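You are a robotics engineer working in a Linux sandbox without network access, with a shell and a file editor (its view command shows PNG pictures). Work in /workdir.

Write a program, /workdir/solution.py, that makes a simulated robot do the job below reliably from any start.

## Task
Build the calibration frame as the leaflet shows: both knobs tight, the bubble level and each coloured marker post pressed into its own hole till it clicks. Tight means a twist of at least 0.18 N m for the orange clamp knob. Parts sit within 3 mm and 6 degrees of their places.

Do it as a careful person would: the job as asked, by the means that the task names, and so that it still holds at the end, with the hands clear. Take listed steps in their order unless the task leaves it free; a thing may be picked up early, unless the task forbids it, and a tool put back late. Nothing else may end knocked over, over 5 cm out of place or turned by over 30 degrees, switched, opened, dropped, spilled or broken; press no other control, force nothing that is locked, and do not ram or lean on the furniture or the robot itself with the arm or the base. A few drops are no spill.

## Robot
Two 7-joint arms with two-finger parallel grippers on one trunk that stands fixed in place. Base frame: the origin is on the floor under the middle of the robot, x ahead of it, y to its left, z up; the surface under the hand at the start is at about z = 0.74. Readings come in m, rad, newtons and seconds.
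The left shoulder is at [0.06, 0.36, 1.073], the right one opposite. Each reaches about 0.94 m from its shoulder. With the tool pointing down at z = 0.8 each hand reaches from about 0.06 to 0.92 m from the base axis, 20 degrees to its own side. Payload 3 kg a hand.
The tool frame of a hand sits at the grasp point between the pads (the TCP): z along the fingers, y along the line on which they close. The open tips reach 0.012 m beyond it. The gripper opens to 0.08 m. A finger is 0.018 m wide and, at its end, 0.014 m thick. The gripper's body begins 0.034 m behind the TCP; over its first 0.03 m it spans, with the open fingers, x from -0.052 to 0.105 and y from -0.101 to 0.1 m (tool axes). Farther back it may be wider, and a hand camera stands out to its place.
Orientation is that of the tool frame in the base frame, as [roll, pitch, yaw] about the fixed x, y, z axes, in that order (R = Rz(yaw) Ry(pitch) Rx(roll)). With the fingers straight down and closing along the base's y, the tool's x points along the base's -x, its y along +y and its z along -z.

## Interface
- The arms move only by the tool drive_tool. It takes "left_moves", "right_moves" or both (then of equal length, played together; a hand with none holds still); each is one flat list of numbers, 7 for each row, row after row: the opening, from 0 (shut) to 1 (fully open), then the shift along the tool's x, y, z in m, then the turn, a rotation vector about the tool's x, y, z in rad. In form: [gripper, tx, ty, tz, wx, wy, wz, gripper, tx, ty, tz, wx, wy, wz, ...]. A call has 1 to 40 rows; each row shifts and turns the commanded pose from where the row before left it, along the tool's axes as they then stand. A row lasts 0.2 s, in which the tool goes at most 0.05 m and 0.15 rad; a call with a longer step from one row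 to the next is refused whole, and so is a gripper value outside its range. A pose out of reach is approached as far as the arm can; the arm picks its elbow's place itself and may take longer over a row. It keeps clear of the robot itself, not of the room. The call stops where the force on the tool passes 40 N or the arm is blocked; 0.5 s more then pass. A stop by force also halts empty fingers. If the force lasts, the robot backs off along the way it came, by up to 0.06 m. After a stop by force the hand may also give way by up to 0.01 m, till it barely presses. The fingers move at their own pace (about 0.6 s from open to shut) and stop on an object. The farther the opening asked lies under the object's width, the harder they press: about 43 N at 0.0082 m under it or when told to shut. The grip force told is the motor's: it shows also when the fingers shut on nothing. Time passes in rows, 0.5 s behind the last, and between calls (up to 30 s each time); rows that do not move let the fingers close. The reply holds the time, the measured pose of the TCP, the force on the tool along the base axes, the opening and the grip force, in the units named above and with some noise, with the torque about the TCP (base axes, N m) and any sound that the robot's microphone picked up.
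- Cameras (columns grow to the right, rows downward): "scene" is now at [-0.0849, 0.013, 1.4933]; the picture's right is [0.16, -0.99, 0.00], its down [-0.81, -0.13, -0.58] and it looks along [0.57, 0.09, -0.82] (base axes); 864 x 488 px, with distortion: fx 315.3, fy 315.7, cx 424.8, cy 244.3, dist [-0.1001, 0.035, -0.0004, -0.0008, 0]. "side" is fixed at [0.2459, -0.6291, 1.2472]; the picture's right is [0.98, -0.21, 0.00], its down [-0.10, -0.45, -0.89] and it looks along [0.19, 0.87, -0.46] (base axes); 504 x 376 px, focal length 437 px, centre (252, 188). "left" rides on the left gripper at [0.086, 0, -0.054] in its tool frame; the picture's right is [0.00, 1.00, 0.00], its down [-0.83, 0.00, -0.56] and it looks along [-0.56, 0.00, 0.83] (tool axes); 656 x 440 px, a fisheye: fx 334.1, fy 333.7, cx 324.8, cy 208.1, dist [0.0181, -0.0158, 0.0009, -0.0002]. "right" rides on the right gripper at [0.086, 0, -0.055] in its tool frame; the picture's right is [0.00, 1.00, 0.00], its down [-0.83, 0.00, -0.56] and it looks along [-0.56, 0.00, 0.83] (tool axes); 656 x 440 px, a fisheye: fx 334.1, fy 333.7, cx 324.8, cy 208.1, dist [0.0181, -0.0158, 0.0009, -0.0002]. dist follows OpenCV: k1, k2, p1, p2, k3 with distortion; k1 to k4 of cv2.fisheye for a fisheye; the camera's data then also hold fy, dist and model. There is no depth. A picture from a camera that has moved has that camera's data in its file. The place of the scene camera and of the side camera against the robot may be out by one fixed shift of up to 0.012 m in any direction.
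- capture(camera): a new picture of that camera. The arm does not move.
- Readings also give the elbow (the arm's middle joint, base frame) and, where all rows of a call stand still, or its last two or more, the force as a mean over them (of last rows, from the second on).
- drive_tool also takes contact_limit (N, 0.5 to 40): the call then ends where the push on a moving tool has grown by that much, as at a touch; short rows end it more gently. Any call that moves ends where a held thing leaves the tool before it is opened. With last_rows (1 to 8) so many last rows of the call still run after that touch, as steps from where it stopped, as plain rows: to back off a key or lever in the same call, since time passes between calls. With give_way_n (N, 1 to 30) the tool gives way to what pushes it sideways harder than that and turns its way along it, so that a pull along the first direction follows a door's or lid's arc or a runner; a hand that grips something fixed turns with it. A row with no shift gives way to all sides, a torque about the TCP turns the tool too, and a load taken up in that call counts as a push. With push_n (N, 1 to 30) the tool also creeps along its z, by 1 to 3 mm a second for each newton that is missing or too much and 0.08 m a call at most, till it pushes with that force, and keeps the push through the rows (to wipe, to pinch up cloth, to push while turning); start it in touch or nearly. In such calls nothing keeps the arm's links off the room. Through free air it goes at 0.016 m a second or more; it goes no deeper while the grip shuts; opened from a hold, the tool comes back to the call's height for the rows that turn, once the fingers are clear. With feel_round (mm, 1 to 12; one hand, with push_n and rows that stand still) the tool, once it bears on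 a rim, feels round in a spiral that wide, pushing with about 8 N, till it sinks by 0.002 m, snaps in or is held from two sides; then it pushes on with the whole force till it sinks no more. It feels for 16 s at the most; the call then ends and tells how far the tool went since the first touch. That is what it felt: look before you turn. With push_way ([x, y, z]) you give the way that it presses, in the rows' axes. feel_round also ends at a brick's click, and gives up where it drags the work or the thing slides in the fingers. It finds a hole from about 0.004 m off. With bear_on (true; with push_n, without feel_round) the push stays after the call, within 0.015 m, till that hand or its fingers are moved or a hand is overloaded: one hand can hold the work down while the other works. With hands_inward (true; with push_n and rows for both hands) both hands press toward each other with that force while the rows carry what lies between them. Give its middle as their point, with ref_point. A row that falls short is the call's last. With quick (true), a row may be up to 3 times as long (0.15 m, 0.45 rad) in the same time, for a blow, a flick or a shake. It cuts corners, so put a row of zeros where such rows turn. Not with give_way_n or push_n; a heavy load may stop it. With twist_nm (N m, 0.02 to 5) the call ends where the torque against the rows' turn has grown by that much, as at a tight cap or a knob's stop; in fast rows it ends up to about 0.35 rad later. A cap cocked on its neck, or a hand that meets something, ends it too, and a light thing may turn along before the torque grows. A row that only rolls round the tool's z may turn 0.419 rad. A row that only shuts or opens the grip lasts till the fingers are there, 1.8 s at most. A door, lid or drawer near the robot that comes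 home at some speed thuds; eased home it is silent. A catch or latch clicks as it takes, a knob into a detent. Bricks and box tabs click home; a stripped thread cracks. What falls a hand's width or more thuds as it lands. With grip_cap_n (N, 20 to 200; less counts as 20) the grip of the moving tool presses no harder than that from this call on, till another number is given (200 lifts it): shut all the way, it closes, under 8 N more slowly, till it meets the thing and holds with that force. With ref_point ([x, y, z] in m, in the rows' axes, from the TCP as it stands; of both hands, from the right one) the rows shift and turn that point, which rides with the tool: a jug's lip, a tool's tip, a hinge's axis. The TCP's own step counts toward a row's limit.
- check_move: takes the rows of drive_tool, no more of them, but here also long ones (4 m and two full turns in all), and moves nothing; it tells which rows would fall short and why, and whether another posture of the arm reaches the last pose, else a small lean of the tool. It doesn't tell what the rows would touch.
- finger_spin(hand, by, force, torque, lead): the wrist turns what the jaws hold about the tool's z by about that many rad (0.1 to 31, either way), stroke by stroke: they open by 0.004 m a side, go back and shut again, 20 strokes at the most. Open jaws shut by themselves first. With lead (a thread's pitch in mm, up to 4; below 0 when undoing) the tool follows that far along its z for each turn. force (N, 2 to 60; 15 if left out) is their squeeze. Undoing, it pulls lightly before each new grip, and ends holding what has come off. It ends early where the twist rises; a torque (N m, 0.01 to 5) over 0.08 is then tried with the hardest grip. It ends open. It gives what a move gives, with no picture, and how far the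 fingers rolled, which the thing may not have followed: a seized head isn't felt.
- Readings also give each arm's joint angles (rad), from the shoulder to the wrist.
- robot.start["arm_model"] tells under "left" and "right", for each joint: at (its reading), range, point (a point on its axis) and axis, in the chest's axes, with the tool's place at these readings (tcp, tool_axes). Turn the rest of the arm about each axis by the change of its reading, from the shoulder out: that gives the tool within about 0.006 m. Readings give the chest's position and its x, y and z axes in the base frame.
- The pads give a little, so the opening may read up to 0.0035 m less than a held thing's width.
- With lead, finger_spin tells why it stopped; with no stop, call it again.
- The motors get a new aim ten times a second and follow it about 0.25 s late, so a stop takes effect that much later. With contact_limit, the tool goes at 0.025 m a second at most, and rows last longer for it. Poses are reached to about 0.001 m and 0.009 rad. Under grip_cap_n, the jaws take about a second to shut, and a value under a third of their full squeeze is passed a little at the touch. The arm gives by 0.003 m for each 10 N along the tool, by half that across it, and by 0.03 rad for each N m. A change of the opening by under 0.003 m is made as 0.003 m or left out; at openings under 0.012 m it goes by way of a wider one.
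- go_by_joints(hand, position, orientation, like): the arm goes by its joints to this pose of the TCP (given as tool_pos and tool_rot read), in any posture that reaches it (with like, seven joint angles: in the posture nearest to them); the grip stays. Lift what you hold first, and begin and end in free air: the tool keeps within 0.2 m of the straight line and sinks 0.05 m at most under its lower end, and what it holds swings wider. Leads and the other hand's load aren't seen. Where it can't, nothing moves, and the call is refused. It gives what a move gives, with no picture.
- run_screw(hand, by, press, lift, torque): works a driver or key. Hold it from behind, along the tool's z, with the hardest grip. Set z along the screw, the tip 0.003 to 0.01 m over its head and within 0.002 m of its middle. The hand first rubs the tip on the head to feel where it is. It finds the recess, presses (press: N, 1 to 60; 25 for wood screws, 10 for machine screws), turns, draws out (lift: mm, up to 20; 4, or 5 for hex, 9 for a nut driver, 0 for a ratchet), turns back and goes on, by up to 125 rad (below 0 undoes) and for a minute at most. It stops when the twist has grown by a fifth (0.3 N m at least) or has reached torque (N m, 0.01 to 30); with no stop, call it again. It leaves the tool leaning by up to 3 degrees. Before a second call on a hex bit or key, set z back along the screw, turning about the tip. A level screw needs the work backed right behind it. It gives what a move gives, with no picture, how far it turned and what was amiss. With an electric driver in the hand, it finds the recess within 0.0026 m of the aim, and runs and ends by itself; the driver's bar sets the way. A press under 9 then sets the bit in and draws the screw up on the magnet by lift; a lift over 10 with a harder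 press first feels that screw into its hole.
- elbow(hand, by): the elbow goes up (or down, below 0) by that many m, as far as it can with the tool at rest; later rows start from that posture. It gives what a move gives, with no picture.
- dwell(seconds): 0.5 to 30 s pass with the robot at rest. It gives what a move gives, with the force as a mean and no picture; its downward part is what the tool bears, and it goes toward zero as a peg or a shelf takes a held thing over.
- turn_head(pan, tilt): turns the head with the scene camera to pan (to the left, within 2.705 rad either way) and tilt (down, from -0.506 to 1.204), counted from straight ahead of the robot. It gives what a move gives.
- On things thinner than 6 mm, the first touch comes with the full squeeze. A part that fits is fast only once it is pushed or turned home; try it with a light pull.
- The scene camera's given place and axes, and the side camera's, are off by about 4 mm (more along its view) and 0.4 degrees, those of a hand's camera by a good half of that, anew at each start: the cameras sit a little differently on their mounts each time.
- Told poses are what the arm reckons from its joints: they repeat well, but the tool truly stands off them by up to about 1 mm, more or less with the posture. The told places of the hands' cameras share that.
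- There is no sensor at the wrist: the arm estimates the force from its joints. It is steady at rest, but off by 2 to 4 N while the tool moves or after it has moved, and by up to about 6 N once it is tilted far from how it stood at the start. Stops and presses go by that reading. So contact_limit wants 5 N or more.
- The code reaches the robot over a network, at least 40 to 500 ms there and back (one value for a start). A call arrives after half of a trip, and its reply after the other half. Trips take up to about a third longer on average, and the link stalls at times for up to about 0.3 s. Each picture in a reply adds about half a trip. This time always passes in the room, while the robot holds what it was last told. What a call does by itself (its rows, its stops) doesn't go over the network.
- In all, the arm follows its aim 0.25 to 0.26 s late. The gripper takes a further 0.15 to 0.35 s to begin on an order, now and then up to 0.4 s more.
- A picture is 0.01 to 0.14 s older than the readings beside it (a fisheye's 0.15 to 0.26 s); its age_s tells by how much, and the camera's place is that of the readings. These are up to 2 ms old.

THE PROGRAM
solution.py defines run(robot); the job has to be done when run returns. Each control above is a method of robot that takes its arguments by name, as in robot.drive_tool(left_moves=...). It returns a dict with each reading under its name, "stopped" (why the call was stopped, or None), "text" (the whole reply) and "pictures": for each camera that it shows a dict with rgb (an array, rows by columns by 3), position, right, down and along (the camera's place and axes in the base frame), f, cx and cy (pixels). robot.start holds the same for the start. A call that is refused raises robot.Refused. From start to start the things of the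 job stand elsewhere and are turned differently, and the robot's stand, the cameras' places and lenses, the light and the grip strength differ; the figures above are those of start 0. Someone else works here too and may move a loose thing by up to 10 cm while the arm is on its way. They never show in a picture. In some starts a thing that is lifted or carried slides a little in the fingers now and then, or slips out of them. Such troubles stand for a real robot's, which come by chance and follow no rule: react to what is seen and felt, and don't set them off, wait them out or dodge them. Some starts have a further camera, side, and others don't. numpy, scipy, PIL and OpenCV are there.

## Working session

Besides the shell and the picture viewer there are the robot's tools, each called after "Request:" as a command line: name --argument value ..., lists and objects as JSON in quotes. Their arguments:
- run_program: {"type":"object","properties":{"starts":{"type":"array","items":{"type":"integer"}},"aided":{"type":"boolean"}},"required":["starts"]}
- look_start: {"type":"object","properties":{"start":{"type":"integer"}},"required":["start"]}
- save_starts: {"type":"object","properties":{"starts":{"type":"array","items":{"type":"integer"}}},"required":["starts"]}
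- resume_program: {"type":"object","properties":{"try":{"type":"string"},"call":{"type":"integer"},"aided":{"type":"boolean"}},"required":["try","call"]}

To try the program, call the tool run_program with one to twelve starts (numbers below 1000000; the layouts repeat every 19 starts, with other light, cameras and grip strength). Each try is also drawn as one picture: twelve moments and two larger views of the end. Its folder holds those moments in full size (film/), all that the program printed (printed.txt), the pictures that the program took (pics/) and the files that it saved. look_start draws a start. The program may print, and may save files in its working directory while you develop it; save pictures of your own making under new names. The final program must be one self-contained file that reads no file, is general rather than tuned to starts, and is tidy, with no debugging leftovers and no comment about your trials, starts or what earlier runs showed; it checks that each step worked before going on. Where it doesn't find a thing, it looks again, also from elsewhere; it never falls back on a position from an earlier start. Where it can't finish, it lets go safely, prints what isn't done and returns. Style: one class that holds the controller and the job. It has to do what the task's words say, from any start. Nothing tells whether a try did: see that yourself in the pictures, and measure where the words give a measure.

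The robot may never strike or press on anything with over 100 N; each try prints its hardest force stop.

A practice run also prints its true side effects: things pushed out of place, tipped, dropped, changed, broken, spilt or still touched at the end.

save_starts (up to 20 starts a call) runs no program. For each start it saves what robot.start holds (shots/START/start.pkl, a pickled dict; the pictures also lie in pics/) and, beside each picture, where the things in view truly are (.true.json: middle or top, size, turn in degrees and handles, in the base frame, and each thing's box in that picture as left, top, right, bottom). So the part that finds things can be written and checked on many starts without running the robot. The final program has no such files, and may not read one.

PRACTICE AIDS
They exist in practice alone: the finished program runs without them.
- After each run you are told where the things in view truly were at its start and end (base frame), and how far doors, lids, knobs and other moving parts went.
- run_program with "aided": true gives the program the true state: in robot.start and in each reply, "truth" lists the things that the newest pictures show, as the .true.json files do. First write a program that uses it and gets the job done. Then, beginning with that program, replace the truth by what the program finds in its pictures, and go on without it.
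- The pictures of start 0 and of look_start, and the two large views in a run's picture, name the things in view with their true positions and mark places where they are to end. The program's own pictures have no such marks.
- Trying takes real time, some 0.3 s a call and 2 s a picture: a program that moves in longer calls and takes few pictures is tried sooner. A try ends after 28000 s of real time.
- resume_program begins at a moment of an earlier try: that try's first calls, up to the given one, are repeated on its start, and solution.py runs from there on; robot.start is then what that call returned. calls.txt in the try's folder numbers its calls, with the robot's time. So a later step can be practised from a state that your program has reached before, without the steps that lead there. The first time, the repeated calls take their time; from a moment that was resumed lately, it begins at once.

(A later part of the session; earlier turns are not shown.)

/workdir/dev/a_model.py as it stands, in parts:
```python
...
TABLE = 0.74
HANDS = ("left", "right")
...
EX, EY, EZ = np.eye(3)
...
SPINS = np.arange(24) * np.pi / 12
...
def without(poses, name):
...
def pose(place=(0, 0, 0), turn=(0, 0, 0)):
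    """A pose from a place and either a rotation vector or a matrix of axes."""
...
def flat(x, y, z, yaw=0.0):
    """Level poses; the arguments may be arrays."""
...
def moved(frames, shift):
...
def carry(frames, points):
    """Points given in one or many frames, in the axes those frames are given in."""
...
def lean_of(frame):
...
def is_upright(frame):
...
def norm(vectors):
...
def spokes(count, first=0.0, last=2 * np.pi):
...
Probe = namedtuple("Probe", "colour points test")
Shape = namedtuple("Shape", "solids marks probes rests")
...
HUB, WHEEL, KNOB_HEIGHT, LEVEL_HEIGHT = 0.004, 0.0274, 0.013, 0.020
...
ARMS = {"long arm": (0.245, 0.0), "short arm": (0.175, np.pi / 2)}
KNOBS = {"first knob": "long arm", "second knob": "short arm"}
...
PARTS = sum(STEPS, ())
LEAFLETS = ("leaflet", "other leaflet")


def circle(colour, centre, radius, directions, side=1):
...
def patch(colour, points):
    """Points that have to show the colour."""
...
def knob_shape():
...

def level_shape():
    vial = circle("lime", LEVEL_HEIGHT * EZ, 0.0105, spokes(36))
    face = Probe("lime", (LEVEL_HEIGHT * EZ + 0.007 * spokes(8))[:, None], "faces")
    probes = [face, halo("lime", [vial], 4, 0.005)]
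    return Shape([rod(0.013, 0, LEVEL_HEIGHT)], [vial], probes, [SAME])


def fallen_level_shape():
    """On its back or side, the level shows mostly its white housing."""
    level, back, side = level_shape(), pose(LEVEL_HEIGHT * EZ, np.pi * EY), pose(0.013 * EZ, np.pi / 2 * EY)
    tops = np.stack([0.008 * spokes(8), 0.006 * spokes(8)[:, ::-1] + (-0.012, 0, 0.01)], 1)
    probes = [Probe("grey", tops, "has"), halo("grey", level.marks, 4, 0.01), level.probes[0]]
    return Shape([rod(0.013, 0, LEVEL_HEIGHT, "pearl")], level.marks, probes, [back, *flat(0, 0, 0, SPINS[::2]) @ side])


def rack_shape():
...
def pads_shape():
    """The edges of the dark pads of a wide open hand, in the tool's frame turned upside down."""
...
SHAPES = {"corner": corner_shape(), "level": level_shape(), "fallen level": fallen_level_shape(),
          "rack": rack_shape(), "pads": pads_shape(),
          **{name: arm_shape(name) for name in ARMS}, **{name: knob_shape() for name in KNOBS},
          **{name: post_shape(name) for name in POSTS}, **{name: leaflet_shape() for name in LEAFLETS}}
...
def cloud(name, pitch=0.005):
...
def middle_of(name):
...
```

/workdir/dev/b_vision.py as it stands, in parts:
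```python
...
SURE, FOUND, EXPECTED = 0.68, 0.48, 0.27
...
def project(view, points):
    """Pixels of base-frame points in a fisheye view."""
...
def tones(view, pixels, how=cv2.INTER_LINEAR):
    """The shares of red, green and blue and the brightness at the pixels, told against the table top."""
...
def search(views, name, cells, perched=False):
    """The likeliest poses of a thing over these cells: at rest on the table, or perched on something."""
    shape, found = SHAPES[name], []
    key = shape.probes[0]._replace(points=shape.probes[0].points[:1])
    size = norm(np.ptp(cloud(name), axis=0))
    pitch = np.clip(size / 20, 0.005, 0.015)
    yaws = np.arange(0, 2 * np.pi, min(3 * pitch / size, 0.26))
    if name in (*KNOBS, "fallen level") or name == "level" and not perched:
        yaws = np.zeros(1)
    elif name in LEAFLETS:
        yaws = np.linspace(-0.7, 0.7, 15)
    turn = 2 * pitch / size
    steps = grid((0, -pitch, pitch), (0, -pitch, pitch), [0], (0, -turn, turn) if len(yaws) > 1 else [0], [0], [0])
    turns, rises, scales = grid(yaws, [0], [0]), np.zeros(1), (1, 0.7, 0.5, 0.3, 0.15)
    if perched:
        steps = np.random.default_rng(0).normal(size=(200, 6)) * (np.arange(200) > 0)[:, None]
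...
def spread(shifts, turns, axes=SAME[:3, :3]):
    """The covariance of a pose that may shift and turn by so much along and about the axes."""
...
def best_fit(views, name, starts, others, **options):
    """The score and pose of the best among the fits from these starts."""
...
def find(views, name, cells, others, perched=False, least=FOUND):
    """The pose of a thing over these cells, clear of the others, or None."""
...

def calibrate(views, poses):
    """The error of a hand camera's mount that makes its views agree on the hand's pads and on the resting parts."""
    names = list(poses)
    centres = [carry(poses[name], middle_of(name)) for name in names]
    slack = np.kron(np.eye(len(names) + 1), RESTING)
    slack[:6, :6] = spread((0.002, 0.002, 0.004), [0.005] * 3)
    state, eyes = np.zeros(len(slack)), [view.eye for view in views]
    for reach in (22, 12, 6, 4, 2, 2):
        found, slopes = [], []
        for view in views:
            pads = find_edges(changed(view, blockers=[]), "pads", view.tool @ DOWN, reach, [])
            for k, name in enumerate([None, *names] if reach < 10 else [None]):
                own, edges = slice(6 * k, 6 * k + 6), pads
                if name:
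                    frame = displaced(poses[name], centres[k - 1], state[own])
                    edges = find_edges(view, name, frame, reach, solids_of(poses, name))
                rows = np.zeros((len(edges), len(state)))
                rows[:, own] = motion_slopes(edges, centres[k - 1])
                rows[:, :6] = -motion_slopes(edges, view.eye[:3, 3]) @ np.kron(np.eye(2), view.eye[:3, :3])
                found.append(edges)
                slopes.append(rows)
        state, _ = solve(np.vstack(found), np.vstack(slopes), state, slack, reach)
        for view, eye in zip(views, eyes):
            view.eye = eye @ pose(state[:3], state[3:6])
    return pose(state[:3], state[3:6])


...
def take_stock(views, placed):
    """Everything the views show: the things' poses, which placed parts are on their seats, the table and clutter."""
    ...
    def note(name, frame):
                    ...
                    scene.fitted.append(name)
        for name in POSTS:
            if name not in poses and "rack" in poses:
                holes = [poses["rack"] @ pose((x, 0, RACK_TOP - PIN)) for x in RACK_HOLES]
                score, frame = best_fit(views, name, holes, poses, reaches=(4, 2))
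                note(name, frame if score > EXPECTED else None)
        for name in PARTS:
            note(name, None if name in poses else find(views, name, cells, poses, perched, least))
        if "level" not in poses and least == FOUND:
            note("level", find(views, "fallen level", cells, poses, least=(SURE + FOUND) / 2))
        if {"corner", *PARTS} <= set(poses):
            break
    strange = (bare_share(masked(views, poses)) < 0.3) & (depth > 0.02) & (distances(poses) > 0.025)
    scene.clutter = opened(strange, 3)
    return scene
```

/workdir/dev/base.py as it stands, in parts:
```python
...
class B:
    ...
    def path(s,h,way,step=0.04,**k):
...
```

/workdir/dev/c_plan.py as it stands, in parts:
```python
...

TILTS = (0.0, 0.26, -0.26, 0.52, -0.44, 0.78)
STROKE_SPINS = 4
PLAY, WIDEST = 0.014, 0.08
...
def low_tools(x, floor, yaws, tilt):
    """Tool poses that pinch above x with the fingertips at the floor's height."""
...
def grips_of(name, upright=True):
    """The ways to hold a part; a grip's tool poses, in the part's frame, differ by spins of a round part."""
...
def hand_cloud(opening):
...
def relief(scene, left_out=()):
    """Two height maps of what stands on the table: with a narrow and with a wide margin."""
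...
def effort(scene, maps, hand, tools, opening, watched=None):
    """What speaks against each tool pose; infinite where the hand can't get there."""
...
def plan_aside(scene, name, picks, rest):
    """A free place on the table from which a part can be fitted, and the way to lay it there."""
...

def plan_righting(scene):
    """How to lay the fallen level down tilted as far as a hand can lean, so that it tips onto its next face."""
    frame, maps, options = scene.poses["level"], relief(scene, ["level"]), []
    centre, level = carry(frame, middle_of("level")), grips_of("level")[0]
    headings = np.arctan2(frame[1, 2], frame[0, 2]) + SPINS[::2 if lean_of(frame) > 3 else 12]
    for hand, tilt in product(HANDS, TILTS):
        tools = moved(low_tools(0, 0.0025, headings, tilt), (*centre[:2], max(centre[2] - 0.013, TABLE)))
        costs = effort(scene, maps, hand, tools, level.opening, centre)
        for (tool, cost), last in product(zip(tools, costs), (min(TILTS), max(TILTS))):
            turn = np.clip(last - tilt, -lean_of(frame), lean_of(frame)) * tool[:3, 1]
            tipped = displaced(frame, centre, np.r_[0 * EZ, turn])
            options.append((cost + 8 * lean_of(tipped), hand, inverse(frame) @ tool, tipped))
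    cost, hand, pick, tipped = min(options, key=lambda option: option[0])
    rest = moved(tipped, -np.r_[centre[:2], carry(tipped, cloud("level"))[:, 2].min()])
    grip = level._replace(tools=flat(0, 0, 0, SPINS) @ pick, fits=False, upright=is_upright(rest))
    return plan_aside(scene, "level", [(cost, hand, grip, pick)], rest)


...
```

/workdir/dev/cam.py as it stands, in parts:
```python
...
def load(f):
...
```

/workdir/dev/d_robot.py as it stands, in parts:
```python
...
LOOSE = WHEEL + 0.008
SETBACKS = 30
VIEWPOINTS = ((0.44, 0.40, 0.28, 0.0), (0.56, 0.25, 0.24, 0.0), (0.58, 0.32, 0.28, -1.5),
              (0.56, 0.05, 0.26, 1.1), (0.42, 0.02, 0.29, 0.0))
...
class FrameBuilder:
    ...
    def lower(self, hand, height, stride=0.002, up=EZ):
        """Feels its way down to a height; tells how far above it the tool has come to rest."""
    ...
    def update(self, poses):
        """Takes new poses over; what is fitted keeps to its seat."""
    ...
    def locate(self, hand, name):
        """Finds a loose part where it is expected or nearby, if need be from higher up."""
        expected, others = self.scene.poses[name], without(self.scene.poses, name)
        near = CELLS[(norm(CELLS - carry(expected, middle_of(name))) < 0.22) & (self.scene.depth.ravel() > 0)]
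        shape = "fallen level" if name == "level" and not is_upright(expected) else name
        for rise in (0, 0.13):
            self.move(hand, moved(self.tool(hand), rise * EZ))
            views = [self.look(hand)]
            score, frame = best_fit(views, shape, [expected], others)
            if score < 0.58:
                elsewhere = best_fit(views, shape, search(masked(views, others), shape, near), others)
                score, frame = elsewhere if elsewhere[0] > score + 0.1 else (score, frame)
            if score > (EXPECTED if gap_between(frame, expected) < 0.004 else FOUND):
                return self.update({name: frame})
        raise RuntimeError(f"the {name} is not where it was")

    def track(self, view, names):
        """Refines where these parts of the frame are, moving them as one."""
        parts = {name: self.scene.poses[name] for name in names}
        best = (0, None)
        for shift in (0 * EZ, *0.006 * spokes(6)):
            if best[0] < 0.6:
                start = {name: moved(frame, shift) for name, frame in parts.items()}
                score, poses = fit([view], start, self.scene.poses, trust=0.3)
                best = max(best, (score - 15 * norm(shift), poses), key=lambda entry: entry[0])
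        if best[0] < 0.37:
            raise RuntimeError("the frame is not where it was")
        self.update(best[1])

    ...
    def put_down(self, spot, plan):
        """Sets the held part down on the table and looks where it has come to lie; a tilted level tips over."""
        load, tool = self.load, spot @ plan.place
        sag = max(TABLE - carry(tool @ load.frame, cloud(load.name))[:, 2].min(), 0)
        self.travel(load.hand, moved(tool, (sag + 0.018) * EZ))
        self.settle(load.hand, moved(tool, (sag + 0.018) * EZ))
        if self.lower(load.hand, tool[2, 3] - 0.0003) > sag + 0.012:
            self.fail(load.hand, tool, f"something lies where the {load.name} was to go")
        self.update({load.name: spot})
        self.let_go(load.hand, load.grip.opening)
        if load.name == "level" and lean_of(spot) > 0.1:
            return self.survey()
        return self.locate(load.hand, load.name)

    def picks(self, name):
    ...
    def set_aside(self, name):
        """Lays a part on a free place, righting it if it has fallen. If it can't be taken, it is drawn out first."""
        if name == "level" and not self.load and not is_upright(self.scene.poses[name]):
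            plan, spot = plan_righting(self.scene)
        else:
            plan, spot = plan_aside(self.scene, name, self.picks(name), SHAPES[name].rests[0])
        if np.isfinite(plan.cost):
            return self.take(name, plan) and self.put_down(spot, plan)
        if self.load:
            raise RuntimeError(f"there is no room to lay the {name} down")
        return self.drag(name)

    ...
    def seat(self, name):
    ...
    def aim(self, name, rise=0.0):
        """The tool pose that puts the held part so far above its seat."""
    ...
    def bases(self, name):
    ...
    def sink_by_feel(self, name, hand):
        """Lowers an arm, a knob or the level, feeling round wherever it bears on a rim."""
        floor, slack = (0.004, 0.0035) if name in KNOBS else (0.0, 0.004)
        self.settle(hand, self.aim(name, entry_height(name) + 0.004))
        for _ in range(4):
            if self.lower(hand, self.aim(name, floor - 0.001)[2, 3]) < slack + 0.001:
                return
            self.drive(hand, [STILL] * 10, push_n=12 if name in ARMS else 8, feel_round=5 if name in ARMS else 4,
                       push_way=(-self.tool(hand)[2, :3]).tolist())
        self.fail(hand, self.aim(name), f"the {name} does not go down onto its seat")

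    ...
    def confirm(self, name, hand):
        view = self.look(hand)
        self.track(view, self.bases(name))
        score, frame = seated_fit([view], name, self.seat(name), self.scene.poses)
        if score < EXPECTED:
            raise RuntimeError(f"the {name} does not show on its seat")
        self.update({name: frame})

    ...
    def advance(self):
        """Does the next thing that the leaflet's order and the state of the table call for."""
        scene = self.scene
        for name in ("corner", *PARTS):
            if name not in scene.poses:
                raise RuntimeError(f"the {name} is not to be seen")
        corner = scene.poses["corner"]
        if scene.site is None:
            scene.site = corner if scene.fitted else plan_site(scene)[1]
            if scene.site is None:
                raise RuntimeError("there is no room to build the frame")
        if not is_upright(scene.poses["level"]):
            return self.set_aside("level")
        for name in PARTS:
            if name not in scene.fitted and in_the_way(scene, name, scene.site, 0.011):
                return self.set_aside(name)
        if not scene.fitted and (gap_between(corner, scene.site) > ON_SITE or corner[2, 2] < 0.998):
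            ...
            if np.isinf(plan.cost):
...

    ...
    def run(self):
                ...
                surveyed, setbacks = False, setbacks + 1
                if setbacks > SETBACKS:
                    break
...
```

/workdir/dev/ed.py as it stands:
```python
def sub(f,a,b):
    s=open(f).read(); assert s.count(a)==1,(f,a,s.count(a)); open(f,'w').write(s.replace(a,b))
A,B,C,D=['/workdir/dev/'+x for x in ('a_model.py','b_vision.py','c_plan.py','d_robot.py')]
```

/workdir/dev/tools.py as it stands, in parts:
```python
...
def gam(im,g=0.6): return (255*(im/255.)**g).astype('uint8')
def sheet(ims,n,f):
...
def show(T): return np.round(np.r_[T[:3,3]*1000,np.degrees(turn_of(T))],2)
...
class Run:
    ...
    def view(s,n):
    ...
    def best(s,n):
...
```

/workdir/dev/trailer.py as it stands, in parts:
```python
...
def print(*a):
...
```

View /workdir/pics/v.png

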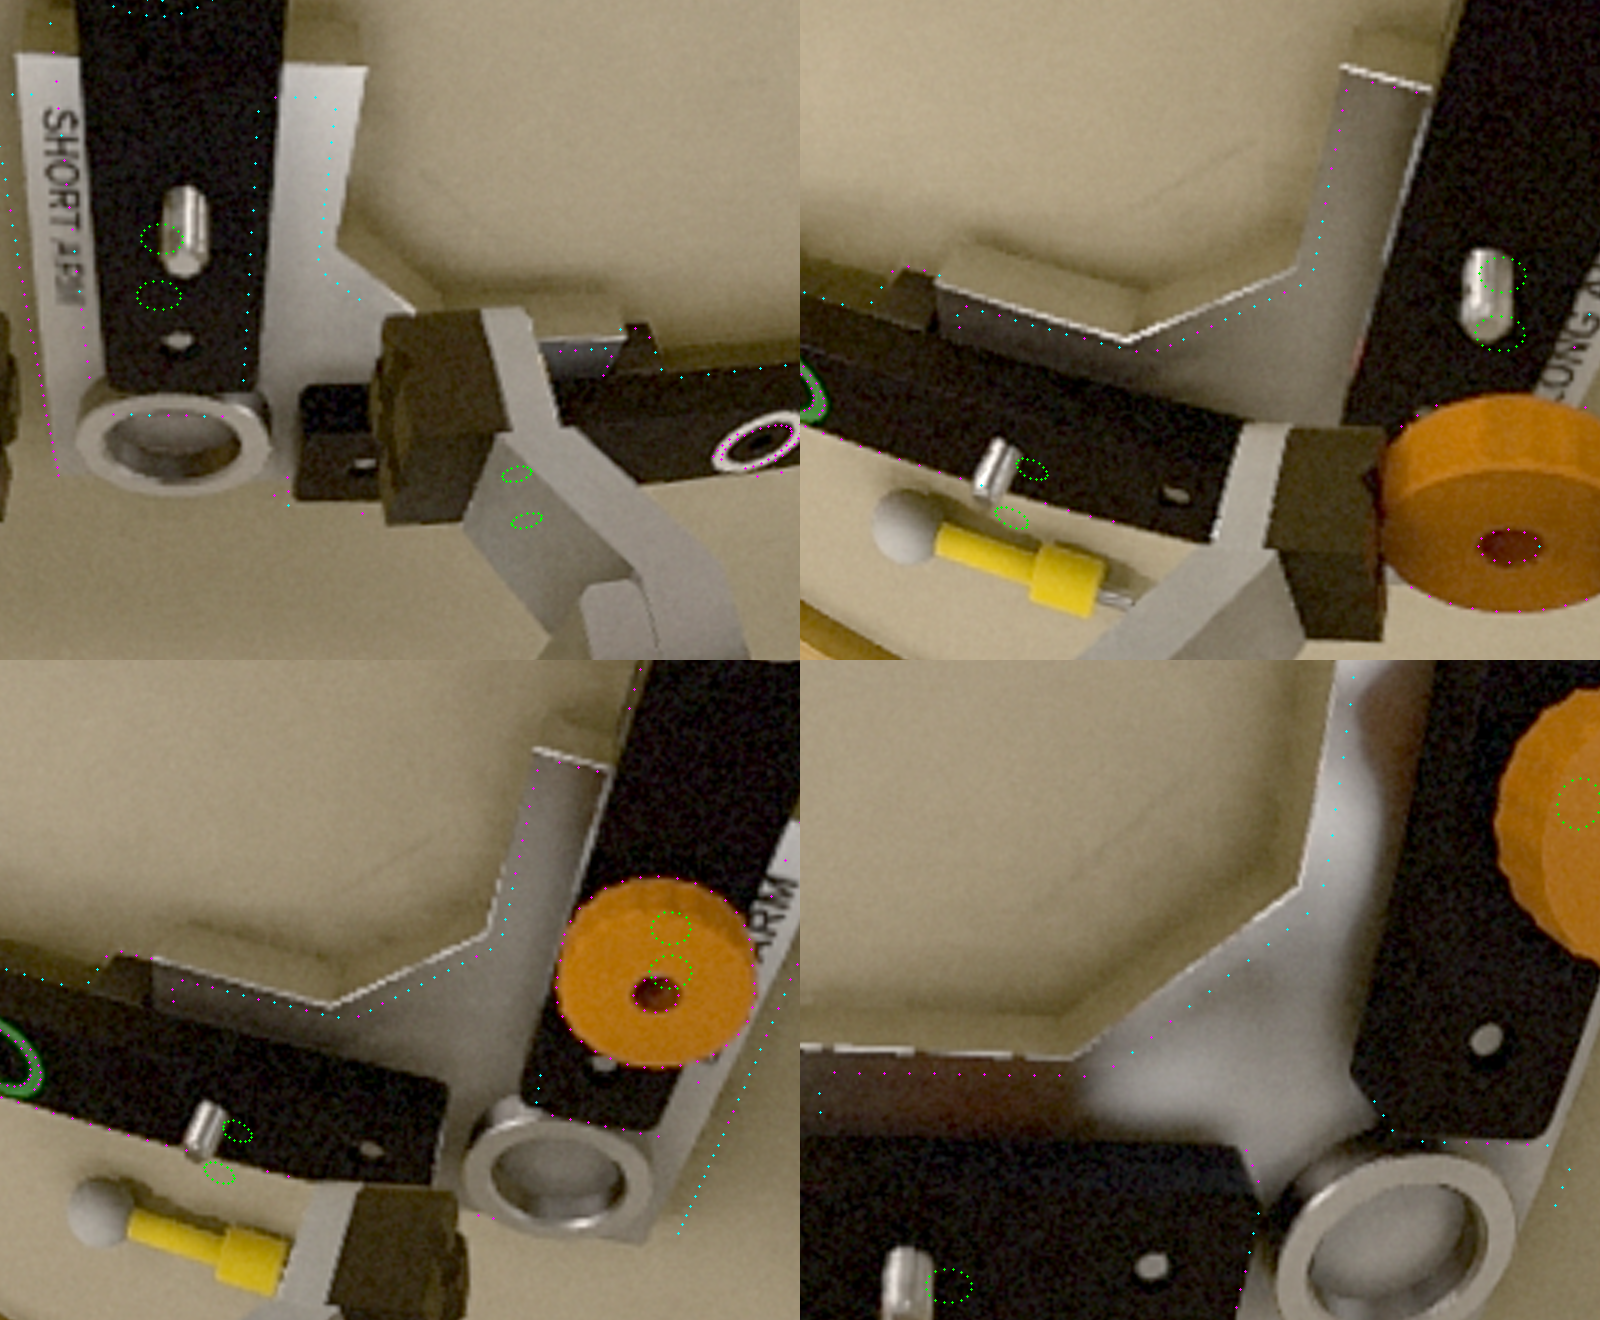

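```bash
cd /workdir; cat > dev/t51.py <<'E'
import glob,re,sys,numpy as np
sh=[];tr=[];fe=[]
for f in sorted(sum((glob.glob('runs/%s_*/log.txt'%r) for r in sys.argv[1:]),[])):
    L=open(f).read().split('\n'); cur=None; last=None
    for i,l in enumerate(L):
        m=re.search(r'fit_held\((.*)\)',l)
        if m: cur=m.group(1)
        a=re.search(r'touch: (\[.*?\])',l)
        if a and 'knob' not in cur: fe.append((f[5:17],cur,[round(1000*x,1) for x in eval(a.group(1))],'F' if '40 N' in l else 'sank' if 'sank' in l else ''))
        a=re.search(r'fit p(\d+) (long a|short ) (\S+) (\[.*?\])',l)
        if a and re.search(r'fit p%s corner'%a.group(1),L[i-1]): sh.append((round(np.linalg.norm(eval(a.group(4))),1),a.group(3),f[5:17],a.group(1)))
        a=re.search(r'fit p(\d+) (corner\+\S.*?) +(\d\.\d\d) (\[.*?\])',l)
        if a and a.group(1)!=last: tr.append((float(a.group(3)),f[5:17],a.group(1),a.group(4))); last=a.group(1)
print(len(sh),sorted(sh)[::-1][:10]); print(len(tr),np.percentile([t[0] for t in tr],[1,5,10,25,50,90])); 
for t in sorted(tr)[:14]: print(t)
for x in fe: print(x)
E
python dev/t51.py 044 045 046 048 049
```

```text
80 [(np.float64(6.2), '0.46', '049_start135', '17'), (np.float64(0.2), '0.79', '046_start127', '14'), (np.float64(0.2), '0.78', '049_start137', '14'), (np.float64(0.2), '0.78', '044_start109', '25'), (np.float64(0.2), '0.76', '049_start133', '14'), (np.float64(0.2), '0.72', '049_start134', '17'), (np.float64(0.2), '0.71', '045_start122', '17'), (np.float64(0.2), '0.69', '045_start116', '17'), (np.float64(0.2), '0.60', '044_start113', '17'), (np.float64(0.1), '0.80', '044_start115', '14')]
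604 [0.6803 0.72   0.743  0.79   0.83   0.87  ]
(0.61, '049_start135', '17', '[-4.0, 0.1, -0.2]')
(0.62, '044_start110', '30', '[0.3, -0.0, 0.5]')
(0.66, '044_start111', '23', '[-0.3, 0.3, -0.1]')
(0.66, '045_start117', '27', '[-0.2, -0.8, -0.3]')
(0.67, '048_start121', '22', '[0.2, 0.1, -0.1]')
(0.68, '045_start122', '22', '[0.5, 0.1, -0.0]')
(0.68, '048_start111', '22', '[-0.5, -0.1, -0.1]')
(0.69, '045_start120', '16', '[-0.2, -1.2, 0.1]')
(0.69, '045_start121', '30', '[-0.8, 1.6, 0.2]')
(0.69, '046_start124', '30', '[-0.0, 0.2, 0.1]')
(0.69, '048_start121', '24', '[-1.5, 2.4, 0.3]')
(0.69, '049_start133', '24', '[-0.2, -0.1, -0.3]')
(0.69, '049_start135', '75', '[0.8, -1.3, 0.4]')
(0.7, '044_start111', '31', '[0.1, -0.1, 0.2]')
('044_start108', 'level', [-1.0, 2.1, -6.5], 'sank')
('044_start109', 'level', [-1.4, 1.6, -6.5], 'sank')
('044_start110', 'level', [-0.3, 0.2, -4.4], 'sank')
('044_start113', 'short arm', [-1.7, 0.9, -23.0], 'sank')
('044_start113', 'level', [-0.7, -0.9, -5.7], 'sank')
('044_start115', 'level', [1.4, 1.7, 0.1], 'sank')
('045_start117', 'level', [0.1, 0.2, -4.5], 'sank')
('045_start118', 'level', [-0.3, 1.4, -6.3], 'sank')
('045_start119', 'long arm', [1.2, -1.3, -22.9], 'sank')
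('045_start119', 'level', [-0.1, 0.5, -4.7], 'sank')
('045_start121', 'level', [0.2, -1.1, -5.8], 'sank')
('045_start122', 'level', [-0.6, 1.1, -5.9], 'sank')
('045_start123', 'long arm', [0.6, -2.3, -22.7], 'sank')
('045_start123', 'level', [0.3, -2.5, -4.3], 'sank')
('046_start124', 'level', [0.4, -1.9, -4.6], 'sank')
('046_start125', 'level', [-1.1, 0.3, -5.7], 'sank')
('046_start126', 'short arm', [0.7, 3.1, -0.2], 'sank')
('046_start127', 'long arm', [0.3, -1.4, -22.8], 'sank')
('046_start127', 'level', [-1.1, 1.4, -6.4], 'sank')
('048_start123', 'long arm', [0.9, -3.5, -22.7], 'sank')
('049_start132', 'long arm', [-0.9, -1.9, -22.9], 'sank')
('049_start133', 'short arm', [0.0, -0.3, -7.8], 'sank')
('049_start134', 'short arm', [1.0, -1.5, -0.5], '')
('049_start134', 'level', [0.6, -0.7, -4.7], 'sank')
('049_start135', 'short arm', [-12.2, 0.0, -0.5], '')
('049_start136', 'short arm', [-1.0, -0.8, -22.9], 'sank')
('049_start137', 'level', [-3.0, 2.2, 0.2], 'sank')
('049_start138', 'level', [-1.5, 0.5, -5.7], 'sank')
('049_start139', 'level', [0.6, -0.2, -4.3], 'sank')
```

```bash
cd /workdir; cat dev/ed.py; cat > /tmp/e1.py <<'E'
import sys; sys.path.insert(0,'/workdir/dev')
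from ed import *
sub(A,'''LEAFLETS = ("leaflet", "other leaflet")
''','''LEAFLETS = ("leaflet", "other leaflet")
FALLEN = {"level": "fallen level"} | dict.fromkeys(KNOBS, "fallen knob")
''')
sub(A,'''def level_shape():''','''def back_and_sides(height, radius):
    """The ways in which a round part lies once it has fallen over."""
    return [pose(height * EZ, np.pi * EY), *flat(0, 0, 0, SPINS[::2]) @ pose(radius * EZ, np.pi / 2 * EY)]


def fallen_knob_shape():
    knob, middle = knob_shape(), (HUB + KNOB_HEIGHT) / 2 * EZ
    around = np.stack([(WHEEL / 2 + 0.005) * spokes(8) + middle + side * 0.011 * EZ for side in (-1, 1)], 1)
    probes = [patch("orange", middle + 0.011 * spokes(8)), Probe("orange", around, "lacks")]
    return Shape([solid._replace(colour="orange") for solid in knob.solids], [], probes,
                 back_and_sides(KNOB_HEIGHT, WHEEL / 2))


def level_shape():''')
sub(A,'''    level, back, side = level_shape(), pose(LEVEL_HEIGHT * EZ, np.pi * EY), pose(0.013 * EZ, np.pi / 2 * EY)
''','''    level = level_shape()
''')
sub(A,'''probes, [back, *flat(0, 0, 0, SPINS[::2]) @ side])''','''probes, back_and_sides(LEVEL_HEIGHT, 0.013))''')
sub(A,'''          "rack": rack_shape(), "pads": pads_shape(),''','''          "fallen knob": fallen_knob_shape(), "rack": rack_shape(), "pads": pads_shape(),''')
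sub(B,'''    if name in (*KNOBS, "fallen level") or name == "level" and not perched:''','''    if name in (*KNOBS, *FALLEN.values()) or name == "level" and not perched:''')
E
python /tmp/e1.py
cat > dev/t52.py <<'E'
exec(open('/workdir/dev/tools.py').read())
from multiprocessing import Pool
def one(arg):
    tag,first=arg
    r=Run(tag); vs=[r.view(n) for n in range(first,first+10)]
    if first==0:
        for v in vs: v.eye=v.eye@r.fixes[HANDS[v.k]]
    sc=take_stock(vs,set() if first==0 else {'long arm','short arm','first knob','second knob'}); out=[]
    for k in KNOBS:
        if k in sc.poses and k not in sc.fitted:
            T=sc.poses[k]; o=without(sc.poses,k)
            s0,_=best_fit(vs,k,[T],o)
            s1,F=best_fit(vs,'fallen knob',[T@SHAPES['fallen knob'].rests[0]],o)
            _,Z=best_fit(vs,k,[T],o,slack=spread([0.004]*3,[0.002]*3))
            out.append('%.2f %.2f z%.1f'%(s0,s1,1000*(Z[2,3]-TABLE)))
    return tag,first,out
tags=sorted(x.split('/')[-1] for x in glob.glob('/workdir/runs/04[569]_*'))
with Pool(8) as p:
    for x in p.imap(one,[('049_start135',23)]+[(t,0) for t in tags]): print(x,flush=True)
E
nproc; time python dev/t52.py
```

```text
def sub(f,a,b):
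    s=open(f).read(); assert s.count(a)==1,(f,a,s.count(a)); open(f,'w').write(s.replace(a,b))
A,B,C,D=['/workdir/dev/'+x for x in ('a_model.py','b_vision.py','c_plan.py','d_robot.py')]
2
('049_start135', 23, ['0.97 0.98 z-3.1'])
('045_start116', 0, ['0.98 0.96 z1.5', '0.98 0.84 z0.7'])
('045_start117', 0, ['0.99 0.96 z-0.6', '0.98 0.94 z-0.5'])
('045_start118', 0, ['0.98 0.94 z-0.4', '0.98 0.88 z-0.3'])
('045_start119', 0, ['0.98 0.96 z-0.7', '0.98 0.98 z-0.6'])
('045_start120', 0, ['0.99 0.87 z0.4', '0.98 0.98 z0.4'])
('045_start121', 0, ['0.99 0.95 z-0.0', '0.98 0.86 z0.1'])
('045_start122', 0, ['0.98 0.91 z-0.2', '0.98 0.85 z0.0'])
('045_start123', 0, ['0.99 0.91 z-0.3', '0.98 0.95 z0.6'])
('046_start124', 0, ['0.98 0.97 z-0.2', '0.98 0.98 z-0.5'])
('046_start125', 0, ['0.99 0.98 z0.1', '0.99 0.92 z0.1'])
('046_start126', 0, ['0.99 0.89 z-0.0', '0.98 0.87 z0.2'])
('046_start127', 0, ['0.99 0.91 z-0.3', '0.99 0.84 z-0.3'])
('046_start128', 0, ['0.99 0.97 z-0.8', '0.98 0.93 z-0.6'])
('046_start129', 0, ['0.98 0.96 z-0.8', '0.98 0.89 z-0.6'])
('046_start130', 0, ['0.98 0.89 z-0.8', '0.98 0.93 z-0.2'])
('046_start131', 0, ['0.97 0.97 z-0.7', '0.97 0.96 z0.0'])
('049_start132', 0, ['0.98 0.98 z0.3', '0.98 0.82 z0.2'])
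('049_start133', 0, ['0.99 0.98 z-0.6', '0.98 0.85 z-0.2'])
('049_start134', 0, ['0.98 0.98 z-0.2', '0.98 0.87 z-0.3'])
('049_start135', 0, ['0.98 0.98 z0.4', '0.98 0.90 z-0.4'])
('049_start136', 0, ['0.99 0.85 z-1.6', '0.98 0.98 z-0.5'])
('049_start137', 0, ['0.98 0.98 z-1.0', '0.98 0.88 z-0.5'])
('049_start138', 0, ['0.98 0.91 z-0.2', '0.97 0.93 z0.3'])
('049_start139', 0, ['0.99 0.96 z-0.6', '0.98 0.98 z-0.7'])
real	5m32.683s
user	10m39.830s
sys	0m8.534s
```

```bash
cd /workdir; cat > dev/t53.py <<'E'
exec(open('/workdir/dev/tools.py').read())
back=SHAPES['fallen knob'].rests[0]; ims=[]
tags=['049_start135']+sorted(x.split('/')[-1] for x in glob.glob('/workdir/runs/04[4569]_*') if '135' not in x)
for tag in tags:
    r=Run(tag); seen=set(); out=[]
    for e in r.events:
        name=list(e[1])[0]
        if len(e[0])==1 and name in KNOBS and e[2] and 'slack' not in e[4] and e[0][0] not in seen:
            n=e[0][0]; seen.add(n); v=r.view(n); T=r.best(n)[name][1]
            if T[2,3]>TABLE+0.003: continue
            o=without(e[2],name); res=[]
            for st in (T,T@back):
                s,F=best_fit([v],'fallen knob',[st],o); c=carry(F,KNOB_HEIGHT/2*EZ)+KNOB_HEIGHT/2*EZ
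                lv_=lambda rad: tones(v,project(v,c+rad*spokes(16)))[3].mean()
                res.append(lv_(0.0022)/lv_(0.0045))
            out.append('p%d %.2f/%.2f'%(n,*res))
            if len(ims)<24:
                u=project(v,c).astype(int); ims.append(cv2.resize(gam(cv2.getRectSubPix(v.rgb,(100,100),tuple(map(float,u)))),None,fx=2,fy=2,interpolation=cv2.INTER_CUBIC))
    print(tag,out,flush=True)
sheet(ims,8,'v')
E
time python dev/t53.py
```

```text
049_start135 ['p18 0.11/0.84', 'p21 0.04/0.78', 'p33 0.64/0.04', 'p34 0.67/0.12', 'p35 0.70/0.08', 'p55 0.69/0.11', 'p56 0.74/0.12', 'p73 0.39/0.06', 'p74 0.68/0.10', 'p91 0.63/0.09', 'p92 0.69/0.10', 'p148 0.69/0.11', 'p149 0.68/0.10', 'p163 0.69/0.09', 'p164 0.70/0.14', 'p178 0.67/0.12', 'p179 0.69/0.11']
044_start108 ['p52 0.06/0.77', 'p55 0.08/0.80']
044_start109 ['p29 0.05/0.76', 'p32 0.08/0.85']
044_start110 ['p18 0.07/0.75', 'p21 0.07/0.79']
044_start111 ['p19 0.04/0.75', 'p22 0.03/0.74']
044_start112 ['p18 0.13/0.86', 'p21 0.05/0.73']
044_start113 ['p18 0.15/1.05', 'p19 0.09/1.09', 'p20 0.09/0.80', 'p23 0.06/0.77']
044_start114 ['p18 0.12/0.84', 'p21 0.07/0.74']
044_start115 ['p18 0.14/0.86', 'p21 0.12/0.77']
045_start116 ['p18 0.13/0.84', 'p21 0.10/0.95', 'p22 0.10/0.86']
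045_start117 ['p10 0.04/0.72', 'p11 0.04/0.71', 'p31 0.03/0.69', 'p34 0.06/0.88', 'p35 0.04/0.79']
045_start118 ['p28 0.10/0.81', 'p31 0.10/0.80']
045_start119 ['p18 0.04/0.67', 'p25 0.15/0.84']
045_start120 ['p18 0.15/0.83', 'p21 0.07/0.25', 'p22 0.07/0.18', 'p23 0.07/0.76']
045_start121 ['p18 0.06/0.73', 'p21 0.03/0.67']
045_start122 ['p18 0.07/0.75', 'p21 0.04/0.76']
045_start123 ['p18 0.06/0.79', 'p21 0.10/1.16', 'p22 0.08/1.13', 'p23 0.06/0.80']
046_start124 ['p18 0.12/0.84', 'p21 0.08/0.78']
046_start125 ['p20 0.06/0.75', 'p23 0.11/0.80']
046_start126 ['p32 0.09/0.75', 'p35 0.13/0.81']
046_start127 ['p18 0.06/0.80', 'p21 0.10/0.83']
046_start128 ['p10 0.07/0.77', 'p11 0.10/0.78', 'p20 0.11/0.79', 'p23 0.09/0.72']
046_start129 ['p40 0.06/0.78', 'p43 0.09/0.83']
046_start130 ['p18 0.05/0.77', 'p21 0.07/0.79']
046_start131 ['p18 0.04/0.73', 'p21 0.08/0.79']
049_start132 ['p18 0.10/1.06', 'p19 0.04/1.08', 'p20 0.03/0.74', 'p23 0.07/0.76']
049_start133 ['p18 0.11/0.83', 'p21 0.05/0.80']
049_start134 ['p18 0.09/0.82', 'p21 0.07/0.78']
049_start136 ['p18 0.11/0.84', 'p21 0.05/0.70', 'p22 0.08/0.81']
049_start137 ['p18 0.07/0.75', 'p21 0.08/0.77']
049_start138 ['p18 0.08/0.75', 'p25 0.13/0.86']
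049_start139 ['p18 1.34/1.34', 'p19 0.30/0.82', 'p20 0.12/1.11', 'p21 0.16/1.11', 'p22 0.08/0.77', 'p25 0.14/1.05', 'p26 0.19/1.06', 'p27 0.09/0.80']
real	0m8.510s
user	0m7.631s
sys	0m0.926s
```

View /workdir/pics/v.png

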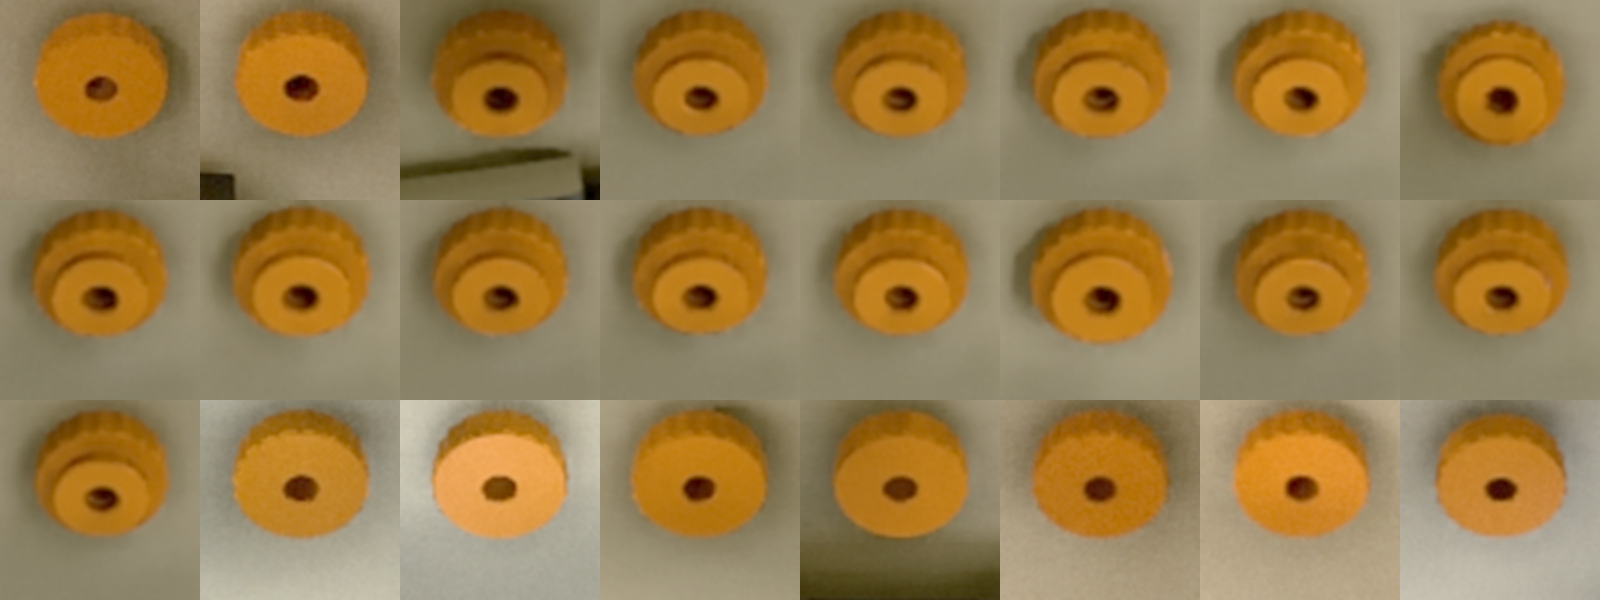

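```bash
cd /workdir; cat > /tmp/e2.py <<'E'
import sys; sys.path.insert(0,'/workdir/dev')
from ed import *
sub(B,'''def calibrate(views, poses):''','''def right_way_up(view, frame, others):
    """A flat-lying knob's pose, turned over if its hole shows where it would be with the other face on top."""
    turned, shades = frame @ SHAPES["fallen knob"].rests[0], []
    for start in (frame, turned):
        middle = carry(best_fit([view], "fallen knob", [start], others)[1], KNOB_HEIGHT / 2 * EZ)
        rings = middle + KNOB_HEIGHT / 2 * EZ + np.multiply.outer((0.0022, 0.0045), spokes(16))
        hole, face = tones(view, project(view, rings))[3].mean(1)
        shades.append(hole / (face + 1e-6))
    return turned if shades[1] < min(shades[0] / 2, 0.3) else frame


def calibrate(views, poses):''')
sub(B,'''        if "level" not in poses and least == FOUND:
            note("level", find(views, "fallen level", cells, poses, least=(SURE + FOUND) / 2))
''','''        for name, shape in FALLEN.items():
            if name not in poses and least == FOUND:
                note(name, find(views, shape, cells, poses, least=(SURE + FOUND) / 2))
''')
sub(C,'''def plan_righting(scene):
    """How to lay the fallen level down tilted as far as a hand can lean, so that it tips onto its next face."""
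    frame, maps, options = scene.poses["level"], relief(scene, ["level"]), []
    centre, level = carry(frame, middle_of("level")), grips_of("level")[0]
    headings = np.arctan2(frame[1, 2], frame[0, 2]) + SPINS[::2 if lean_of(frame) > 3 else 12]
    for hand, tilt in product(HANDS, TILTS):
        tools = moved(low_tools(0, 0.0025, headings, tilt), (*centre[:2], max(centre[2] - 0.013, TABLE)))
        costs = effort(scene, maps, hand, tools, level.opening, centre)
        for (tool, cost), last in product(zip(tools, costs), (min(TILTS), max(TILTS))):
''','''def plan_righting(scene, name):
    """How to lay a fallen round part down tilted as far as a hand can lean, so that it tips onto its next face."""
    frame, maps, options = scene.poses[name], relief(scene, [name]), []
    centre, plain = carry(frame, middle_of(name)), grips_of(name)[0]
    headings = np.arctan2(frame[1, 2], frame[0, 2]) + SPINS[::2 if lean_of(frame) > 3 else 12]
    tilts = TILTS + STEEPEST * (name in KNOBS and lean_of(frame) > 3)
    for hand, tilt in product(HANDS, tilts):
        tools = moved(low_tools(0, 0.0025, headings, tilt), (*centre[:2], max(centre[2] - plain.width / 2, TABLE)))
        costs = effort(scene, maps, hand, tools, plain.opening, centre)
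        for (tool, cost), last in product(zip(tools, costs), (min(tilts), max(tilts))):
''')
sub(C,'''carry(tipped, cloud("level"))''','''carry(tipped, cloud(name))''')
sub(C,'''    grip = level._replace(''','''    grip = plain._replace(''')
sub(C,'''plan_aside(scene, "level", [''','''plan_aside(scene, name, [''')
sub(C,'''TILTS = (0.0, 0.26, -0.26, 0.52, -0.44, 0.78)
''','''TILTS, STEEPEST = (0.0, 0.26, -0.26, 0.52, -0.44, 0.78), (-0.48, 0.86)
''')
sub(D,'''        shape = "fallen level" if name == "level" and not is_upright(expected) else name
''','''        shape = name if is_upright(expected) else FALLEN.get(name, name)
''')
sub(D,'''                return self.update({name: frame})
        raise RuntimeError(f"the {name} is not where it was")''','''                lies_flat = name in KNOBS and abs(frame[2, 2]) > 0.99
                return self.update({name: right_way_up(views[0], frame, others) if lies_flat else frame})
        raise RuntimeError(f"the {name} is not where it was")''')
sub(D,'''            if best[0] < 0.6:''','''            if best[0] < 0.65:''')
sub(D,'''looks where it has come to lie; a tilted level tips over."""''','''looks where it has come to lie; a tilted one tips over."""''')
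sub(D,'''        if load.name == "level" and lean_of(spot) > 0.1:''','''        if load.name in FALLEN and lean_of(spot) > 0.1:''')
sub(D,'''        if name == "level" and not self.load and not is_upright(self.scene.poses[name]):
            plan, spot = plan_righting(self.scene)''','''        if name in FALLEN and not self.load and not is_upright(self.scene.poses[name]):
            plan, spot = plan_righting(self.scene, name)''')
sub(D,'''        if not is_upright(scene.poses["level"]):
            return self.set_aside("level")
''','''        for name in FALLEN:
            if not is_upright(scene.poses[name]):
                return self.set_aside(name)
''')
sub(D,'''        """Lowers an arm, a knob or the level, feeling round wherever it bears on a rim."""''',
'''        """Lowers an arm, a knob or the level, feeling round wherever it bears on a rim.

        Feeling round may drag the frame along. A knob that strays may as well be beside its stud, and is taken back.
        """''')
sub(D,'''            if self.lower(hand, self.aim(name, floor - 0.001)[2, 3]) < slack + 0.001:
                return
''','''            is_down = self.lower(hand, self.aim(name, floor - 0.001)[2, 3]) < slack + 0.001
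            drift = (self.tool(hand) - self.aim(name))[:3, 3] * (1, 1, 0)
            strayed = norm(drift) > 0.005
            if strayed and (name in KNOBS or not is_down):
                break
            if is_down:
                return self.update({base: moved(self.scene.poses[base], strayed * drift) for base in self.bases(name)})
''')
sub(D,'''        if score < EXPECTED:
            raise RuntimeError(f"the {name} does not show on its seat")''','''        if score < EXPECTED or name in ARMS and norm(carry(frame - self.seat(name), middle_of(name))) > 0.003:
            raise RuntimeError(f"the {name} does not show on its seat")''')
sub(D,'''SETBACKS = 30
''','''SETBACKS, PATIENCE = 30, 3600
''')
sub(D,'''                if setbacks > SETBACKS:''','''                if setbacks > SETBACKS or self.reading["time"] - self.robot.start["time"] > PATIENCE:''')
E
python /tmp/e2.py; awk 'length>120 {print FILENAME": "FNR}' dev/[abcd]_*.py
cat > dev/t54.py <<'E'
exec(open('/workdir/dev/tools.py').read())
import time
r=Run('049_start135'); vs=[r.view(n) for n in range(23,33)]
sc=take_stock(vs,{'long arm','short arm','first knob','second knob'}); sc.failures=[]; sc.site=sc.poses['corner']
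k='second knob'; print(sc.fitted, show(sc.poses[k]))
v=r.view(33); T=r.best(33)[k][1]; F=right_way_up(v,T,without(sc.poses,k)); print(show(F), best_fit([v],'fallen knob',[F],without(sc.poses,k))[0])
sc.poses[k]=F
for i in range(2):
    t=time.time(); plan,spot=plan_righting(sc,k)
    print(plan.cost,plan.picker,'pick',show(sc.poses[k]@plan.pick),np.degrees(np.pi-lean_of(sc.poses[k]@plan.pick)),'place',show(spot@plan.place),np.degrees(np.pi-lean_of(spot@plan.place)),'lean',np.degrees(lean_of(spot)),time.time()-t)
    sc.poses[k]=flat(*spot[:2,3],TABLE,np.arctan2(spot[1,2],spot[0,2]))@pose(WHEEL/2*EZ,np.pi/2*EY)
E
time python dev/t54.py
```

```text
['long arm', 'short arm', 'first knob'] [ 585.75 -113.07  739.52   -0.      0.      0.  ]
[ 586.84 -114.54  752.44    0.   -180.      0.02] 0.8703761696815491
Traceback (most recent call last):
  File "/workdir/dev/t54.py", line 9, in <module>
    t=time.time(); plan,spot=plan_righting(sc,k)
                             ~~~~~~~~~~~~~^^^^^^
  File "<string>", line 1193, in plan_righting
TypeError: can't multiply sequence by non-int of type 'numpy.bool'

real	0m20.158s
user	0m20.264s
sys	0m0.485s
```

```bash
cd /workdir; python - <<'E'
import sys; sys.path.insert(0,'/workdir/dev')
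from ed import *
sub(C,'''    tilts = TILTS + STEEPEST * (name in KNOBS and lean_of(frame) > 3)
''','''    tilts = TILTS + STEEPEST if name in KNOBS and lean_of(frame) > 3 else TILTS
''')
E
time python dev/t54.py; grep -n "" runs/049_start135/calls.txt | sed -n 174,184p | cut -c1-150
```

```text
['long arm', 'short arm', 'first knob'] [ 585.75 -113.07  739.52   -0.      0.      0.  ]
[ 586.84 -114.54  752.44    0.   -180.      0.02] 0.8703761696815491
38.725870808368015 right pick [ 588.2  -117.97  757.3  -133.6    90.55   32.69] 27.50197416627949 place [ 723.83   10.41  761.    -75.86 -111.94  -34.79] 49.27437038125076 lean 103.21305679329842 0.14750909805297852
174:174 328.9 s drive_tool
175:175 343.6 s drive_tool
176:176 357.8 s drive_tool
177:177 359.4 s drive_tool
178:178 361.0 s drive_tool
179:179 361.8 s drive_tool
180:180 363.9 s drive_tool
181:181 368.4 s drive_tool
182:182 369.1 s drive_tool
183:183 371.1 s drive_tool
184:184 372.2 s dwellTraceback (most recent call last):
  File "/workdir/dev/t54.py", line 10, in <module>
    print(plan.cost,plan.picker,'pick',show(sc.poses[k]@plan.pick),np.degrees(np.pi-lean_of(sc.poses[k]@plan.pick)),'place',show(spot@plan.place),np.degrees(np.pi-lean_of(spot@plan.place)),'lean',np.degrees(lean_of(spot)),time.time()-t)
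                                            ~~~~~~~~~~~^~~~~~~~~~
ValueError: matmul: Input operand 1 does not have enough dimensions (has 0, gufunc core with signature (n?,k),(k,m?)->(n?,m?) requires 1)

real	0m19.757s
user	0m19.875s
sys	0m0.440s
```

```bash
cd /workdir; cat > dev/t55.py <<'E'
exec(open('/workdir/dev/tools.py').read())
import os
if not os.path.exists('/tmp/sc135.pkl'):
    r=Run('049_start135'); vs=[r.view(n) for n in range(23,33)]
    sc=take_stock(vs,{'long arm','short arm','first knob','second knob'}); sc.failures=[]; sc.site=sc.poses['corner']
    pickle.dump(sc,open('/tmp/sc135.pkl','wb'))
sc=pickle.load(open('/tmp/sc135.pkl','rb')); k='second knob'
_pa=plan_aside
def plan_aside(scene,name,picks,rest):
    c,h,g,p=picks[0]; print('   pick cost %.1f'%c,h,'tilt %.0f'%np.degrees(np.pi-lean_of(scene.poses[name]@p)),'rest lean %.0f'%np.degrees(lean_of(rest)),'tool',show(rest@p),'tilt %.0f'%np.degrees(np.pi-lean_of(rest@p)),'clear %.1f'%(1000*carry(rest@p,hand_cloud(0.0414))[:,2].min()))
    return _pa(scene,name,picks,rest)
for x,y in ((0.5868,-0.1145),(0.45,0.2),(0.75,0.2),(0.45,-0.2)):
    sc.poses[k]=flat(x,y,TABLE)@SHAPES['fallen knob'].rests[0]
    for i in range(2):
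        plan,spot=plan_righting(sc,k); print(i,plan.cost,spot is not None and show(spot))
        if spot is None: break
        c=carry(spot,middle_of(k))
        sc.poses[k]=flat(*c[:2],TABLE,np.arctan2(spot[1,2],spot[0,2]))@pose(WHEEL/2*EZ,np.pi/2*EY)@pose(-middle_of(k))
E
python dev/t55.py
```

```text
   pick cost 14.8 right tilt 25 rest lean 106 tool [ -4.75   8.22  21.06 125.51 -72.46  57.56] tilt 49 clear 4.7
0 38.27027711277527 [714.48  76.82 756.65 -75.25  75.25 -20.94]
   pick cost 4.9 left tilt 15 rest lean 30 tool [  -1.12   -0.65   13.4  -151.46  -40.58  -62.26] tilt 45 clear -1.5
1 inf False
   pick cost 14.4 left tilt 28 rest lean 103 tool [   4.89   -8.47   20.86  -67.1  -116.21  -30.77] tilt 49 clear 4.5
0 35.8400495317028 [ 543.22  314.43  756.28   -0.   -118.59  -81.37]
   pick cost 2.8 left tilt 25 rest lean 20 tool [   1.05   -1.82   13.7   -69.33 -120.08  -28.5 ] tilt 45 clear -1.2
1 inf False
   pick cost 14.4 left tilt 28 rest lean 103 tool [   4.89   -8.47   20.86  -67.1  -116.21  -30.77] tilt 49 clear 4.5
0 35.620011481224964 [674.43 176.78 756.28  90.69  90.69  98.15]
   pick cost 2.9 left tilt 25 rest lean 20 tool [  -1.82   -1.05   13.7  -151.46  -40.58  -62.26] tilt 45 clear -1.2
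1 inf False
   pick cost 14.4 right tilt 28 rest lean 103 tool [   4.89    8.47   20.86   67.1  -116.21   30.77] tilt 49 clear 4.5
0 37.91311078726625 [ 713.78   78.33  756.28 -106.05   43.93  -72.15]
   pick cost 5.4 left tilt 15 rest lean 30 tool [  -1.25   -0.34   13.4  -160.04  -21.07  -65.79] tilt 45 clear -1.5
1 inf False
```

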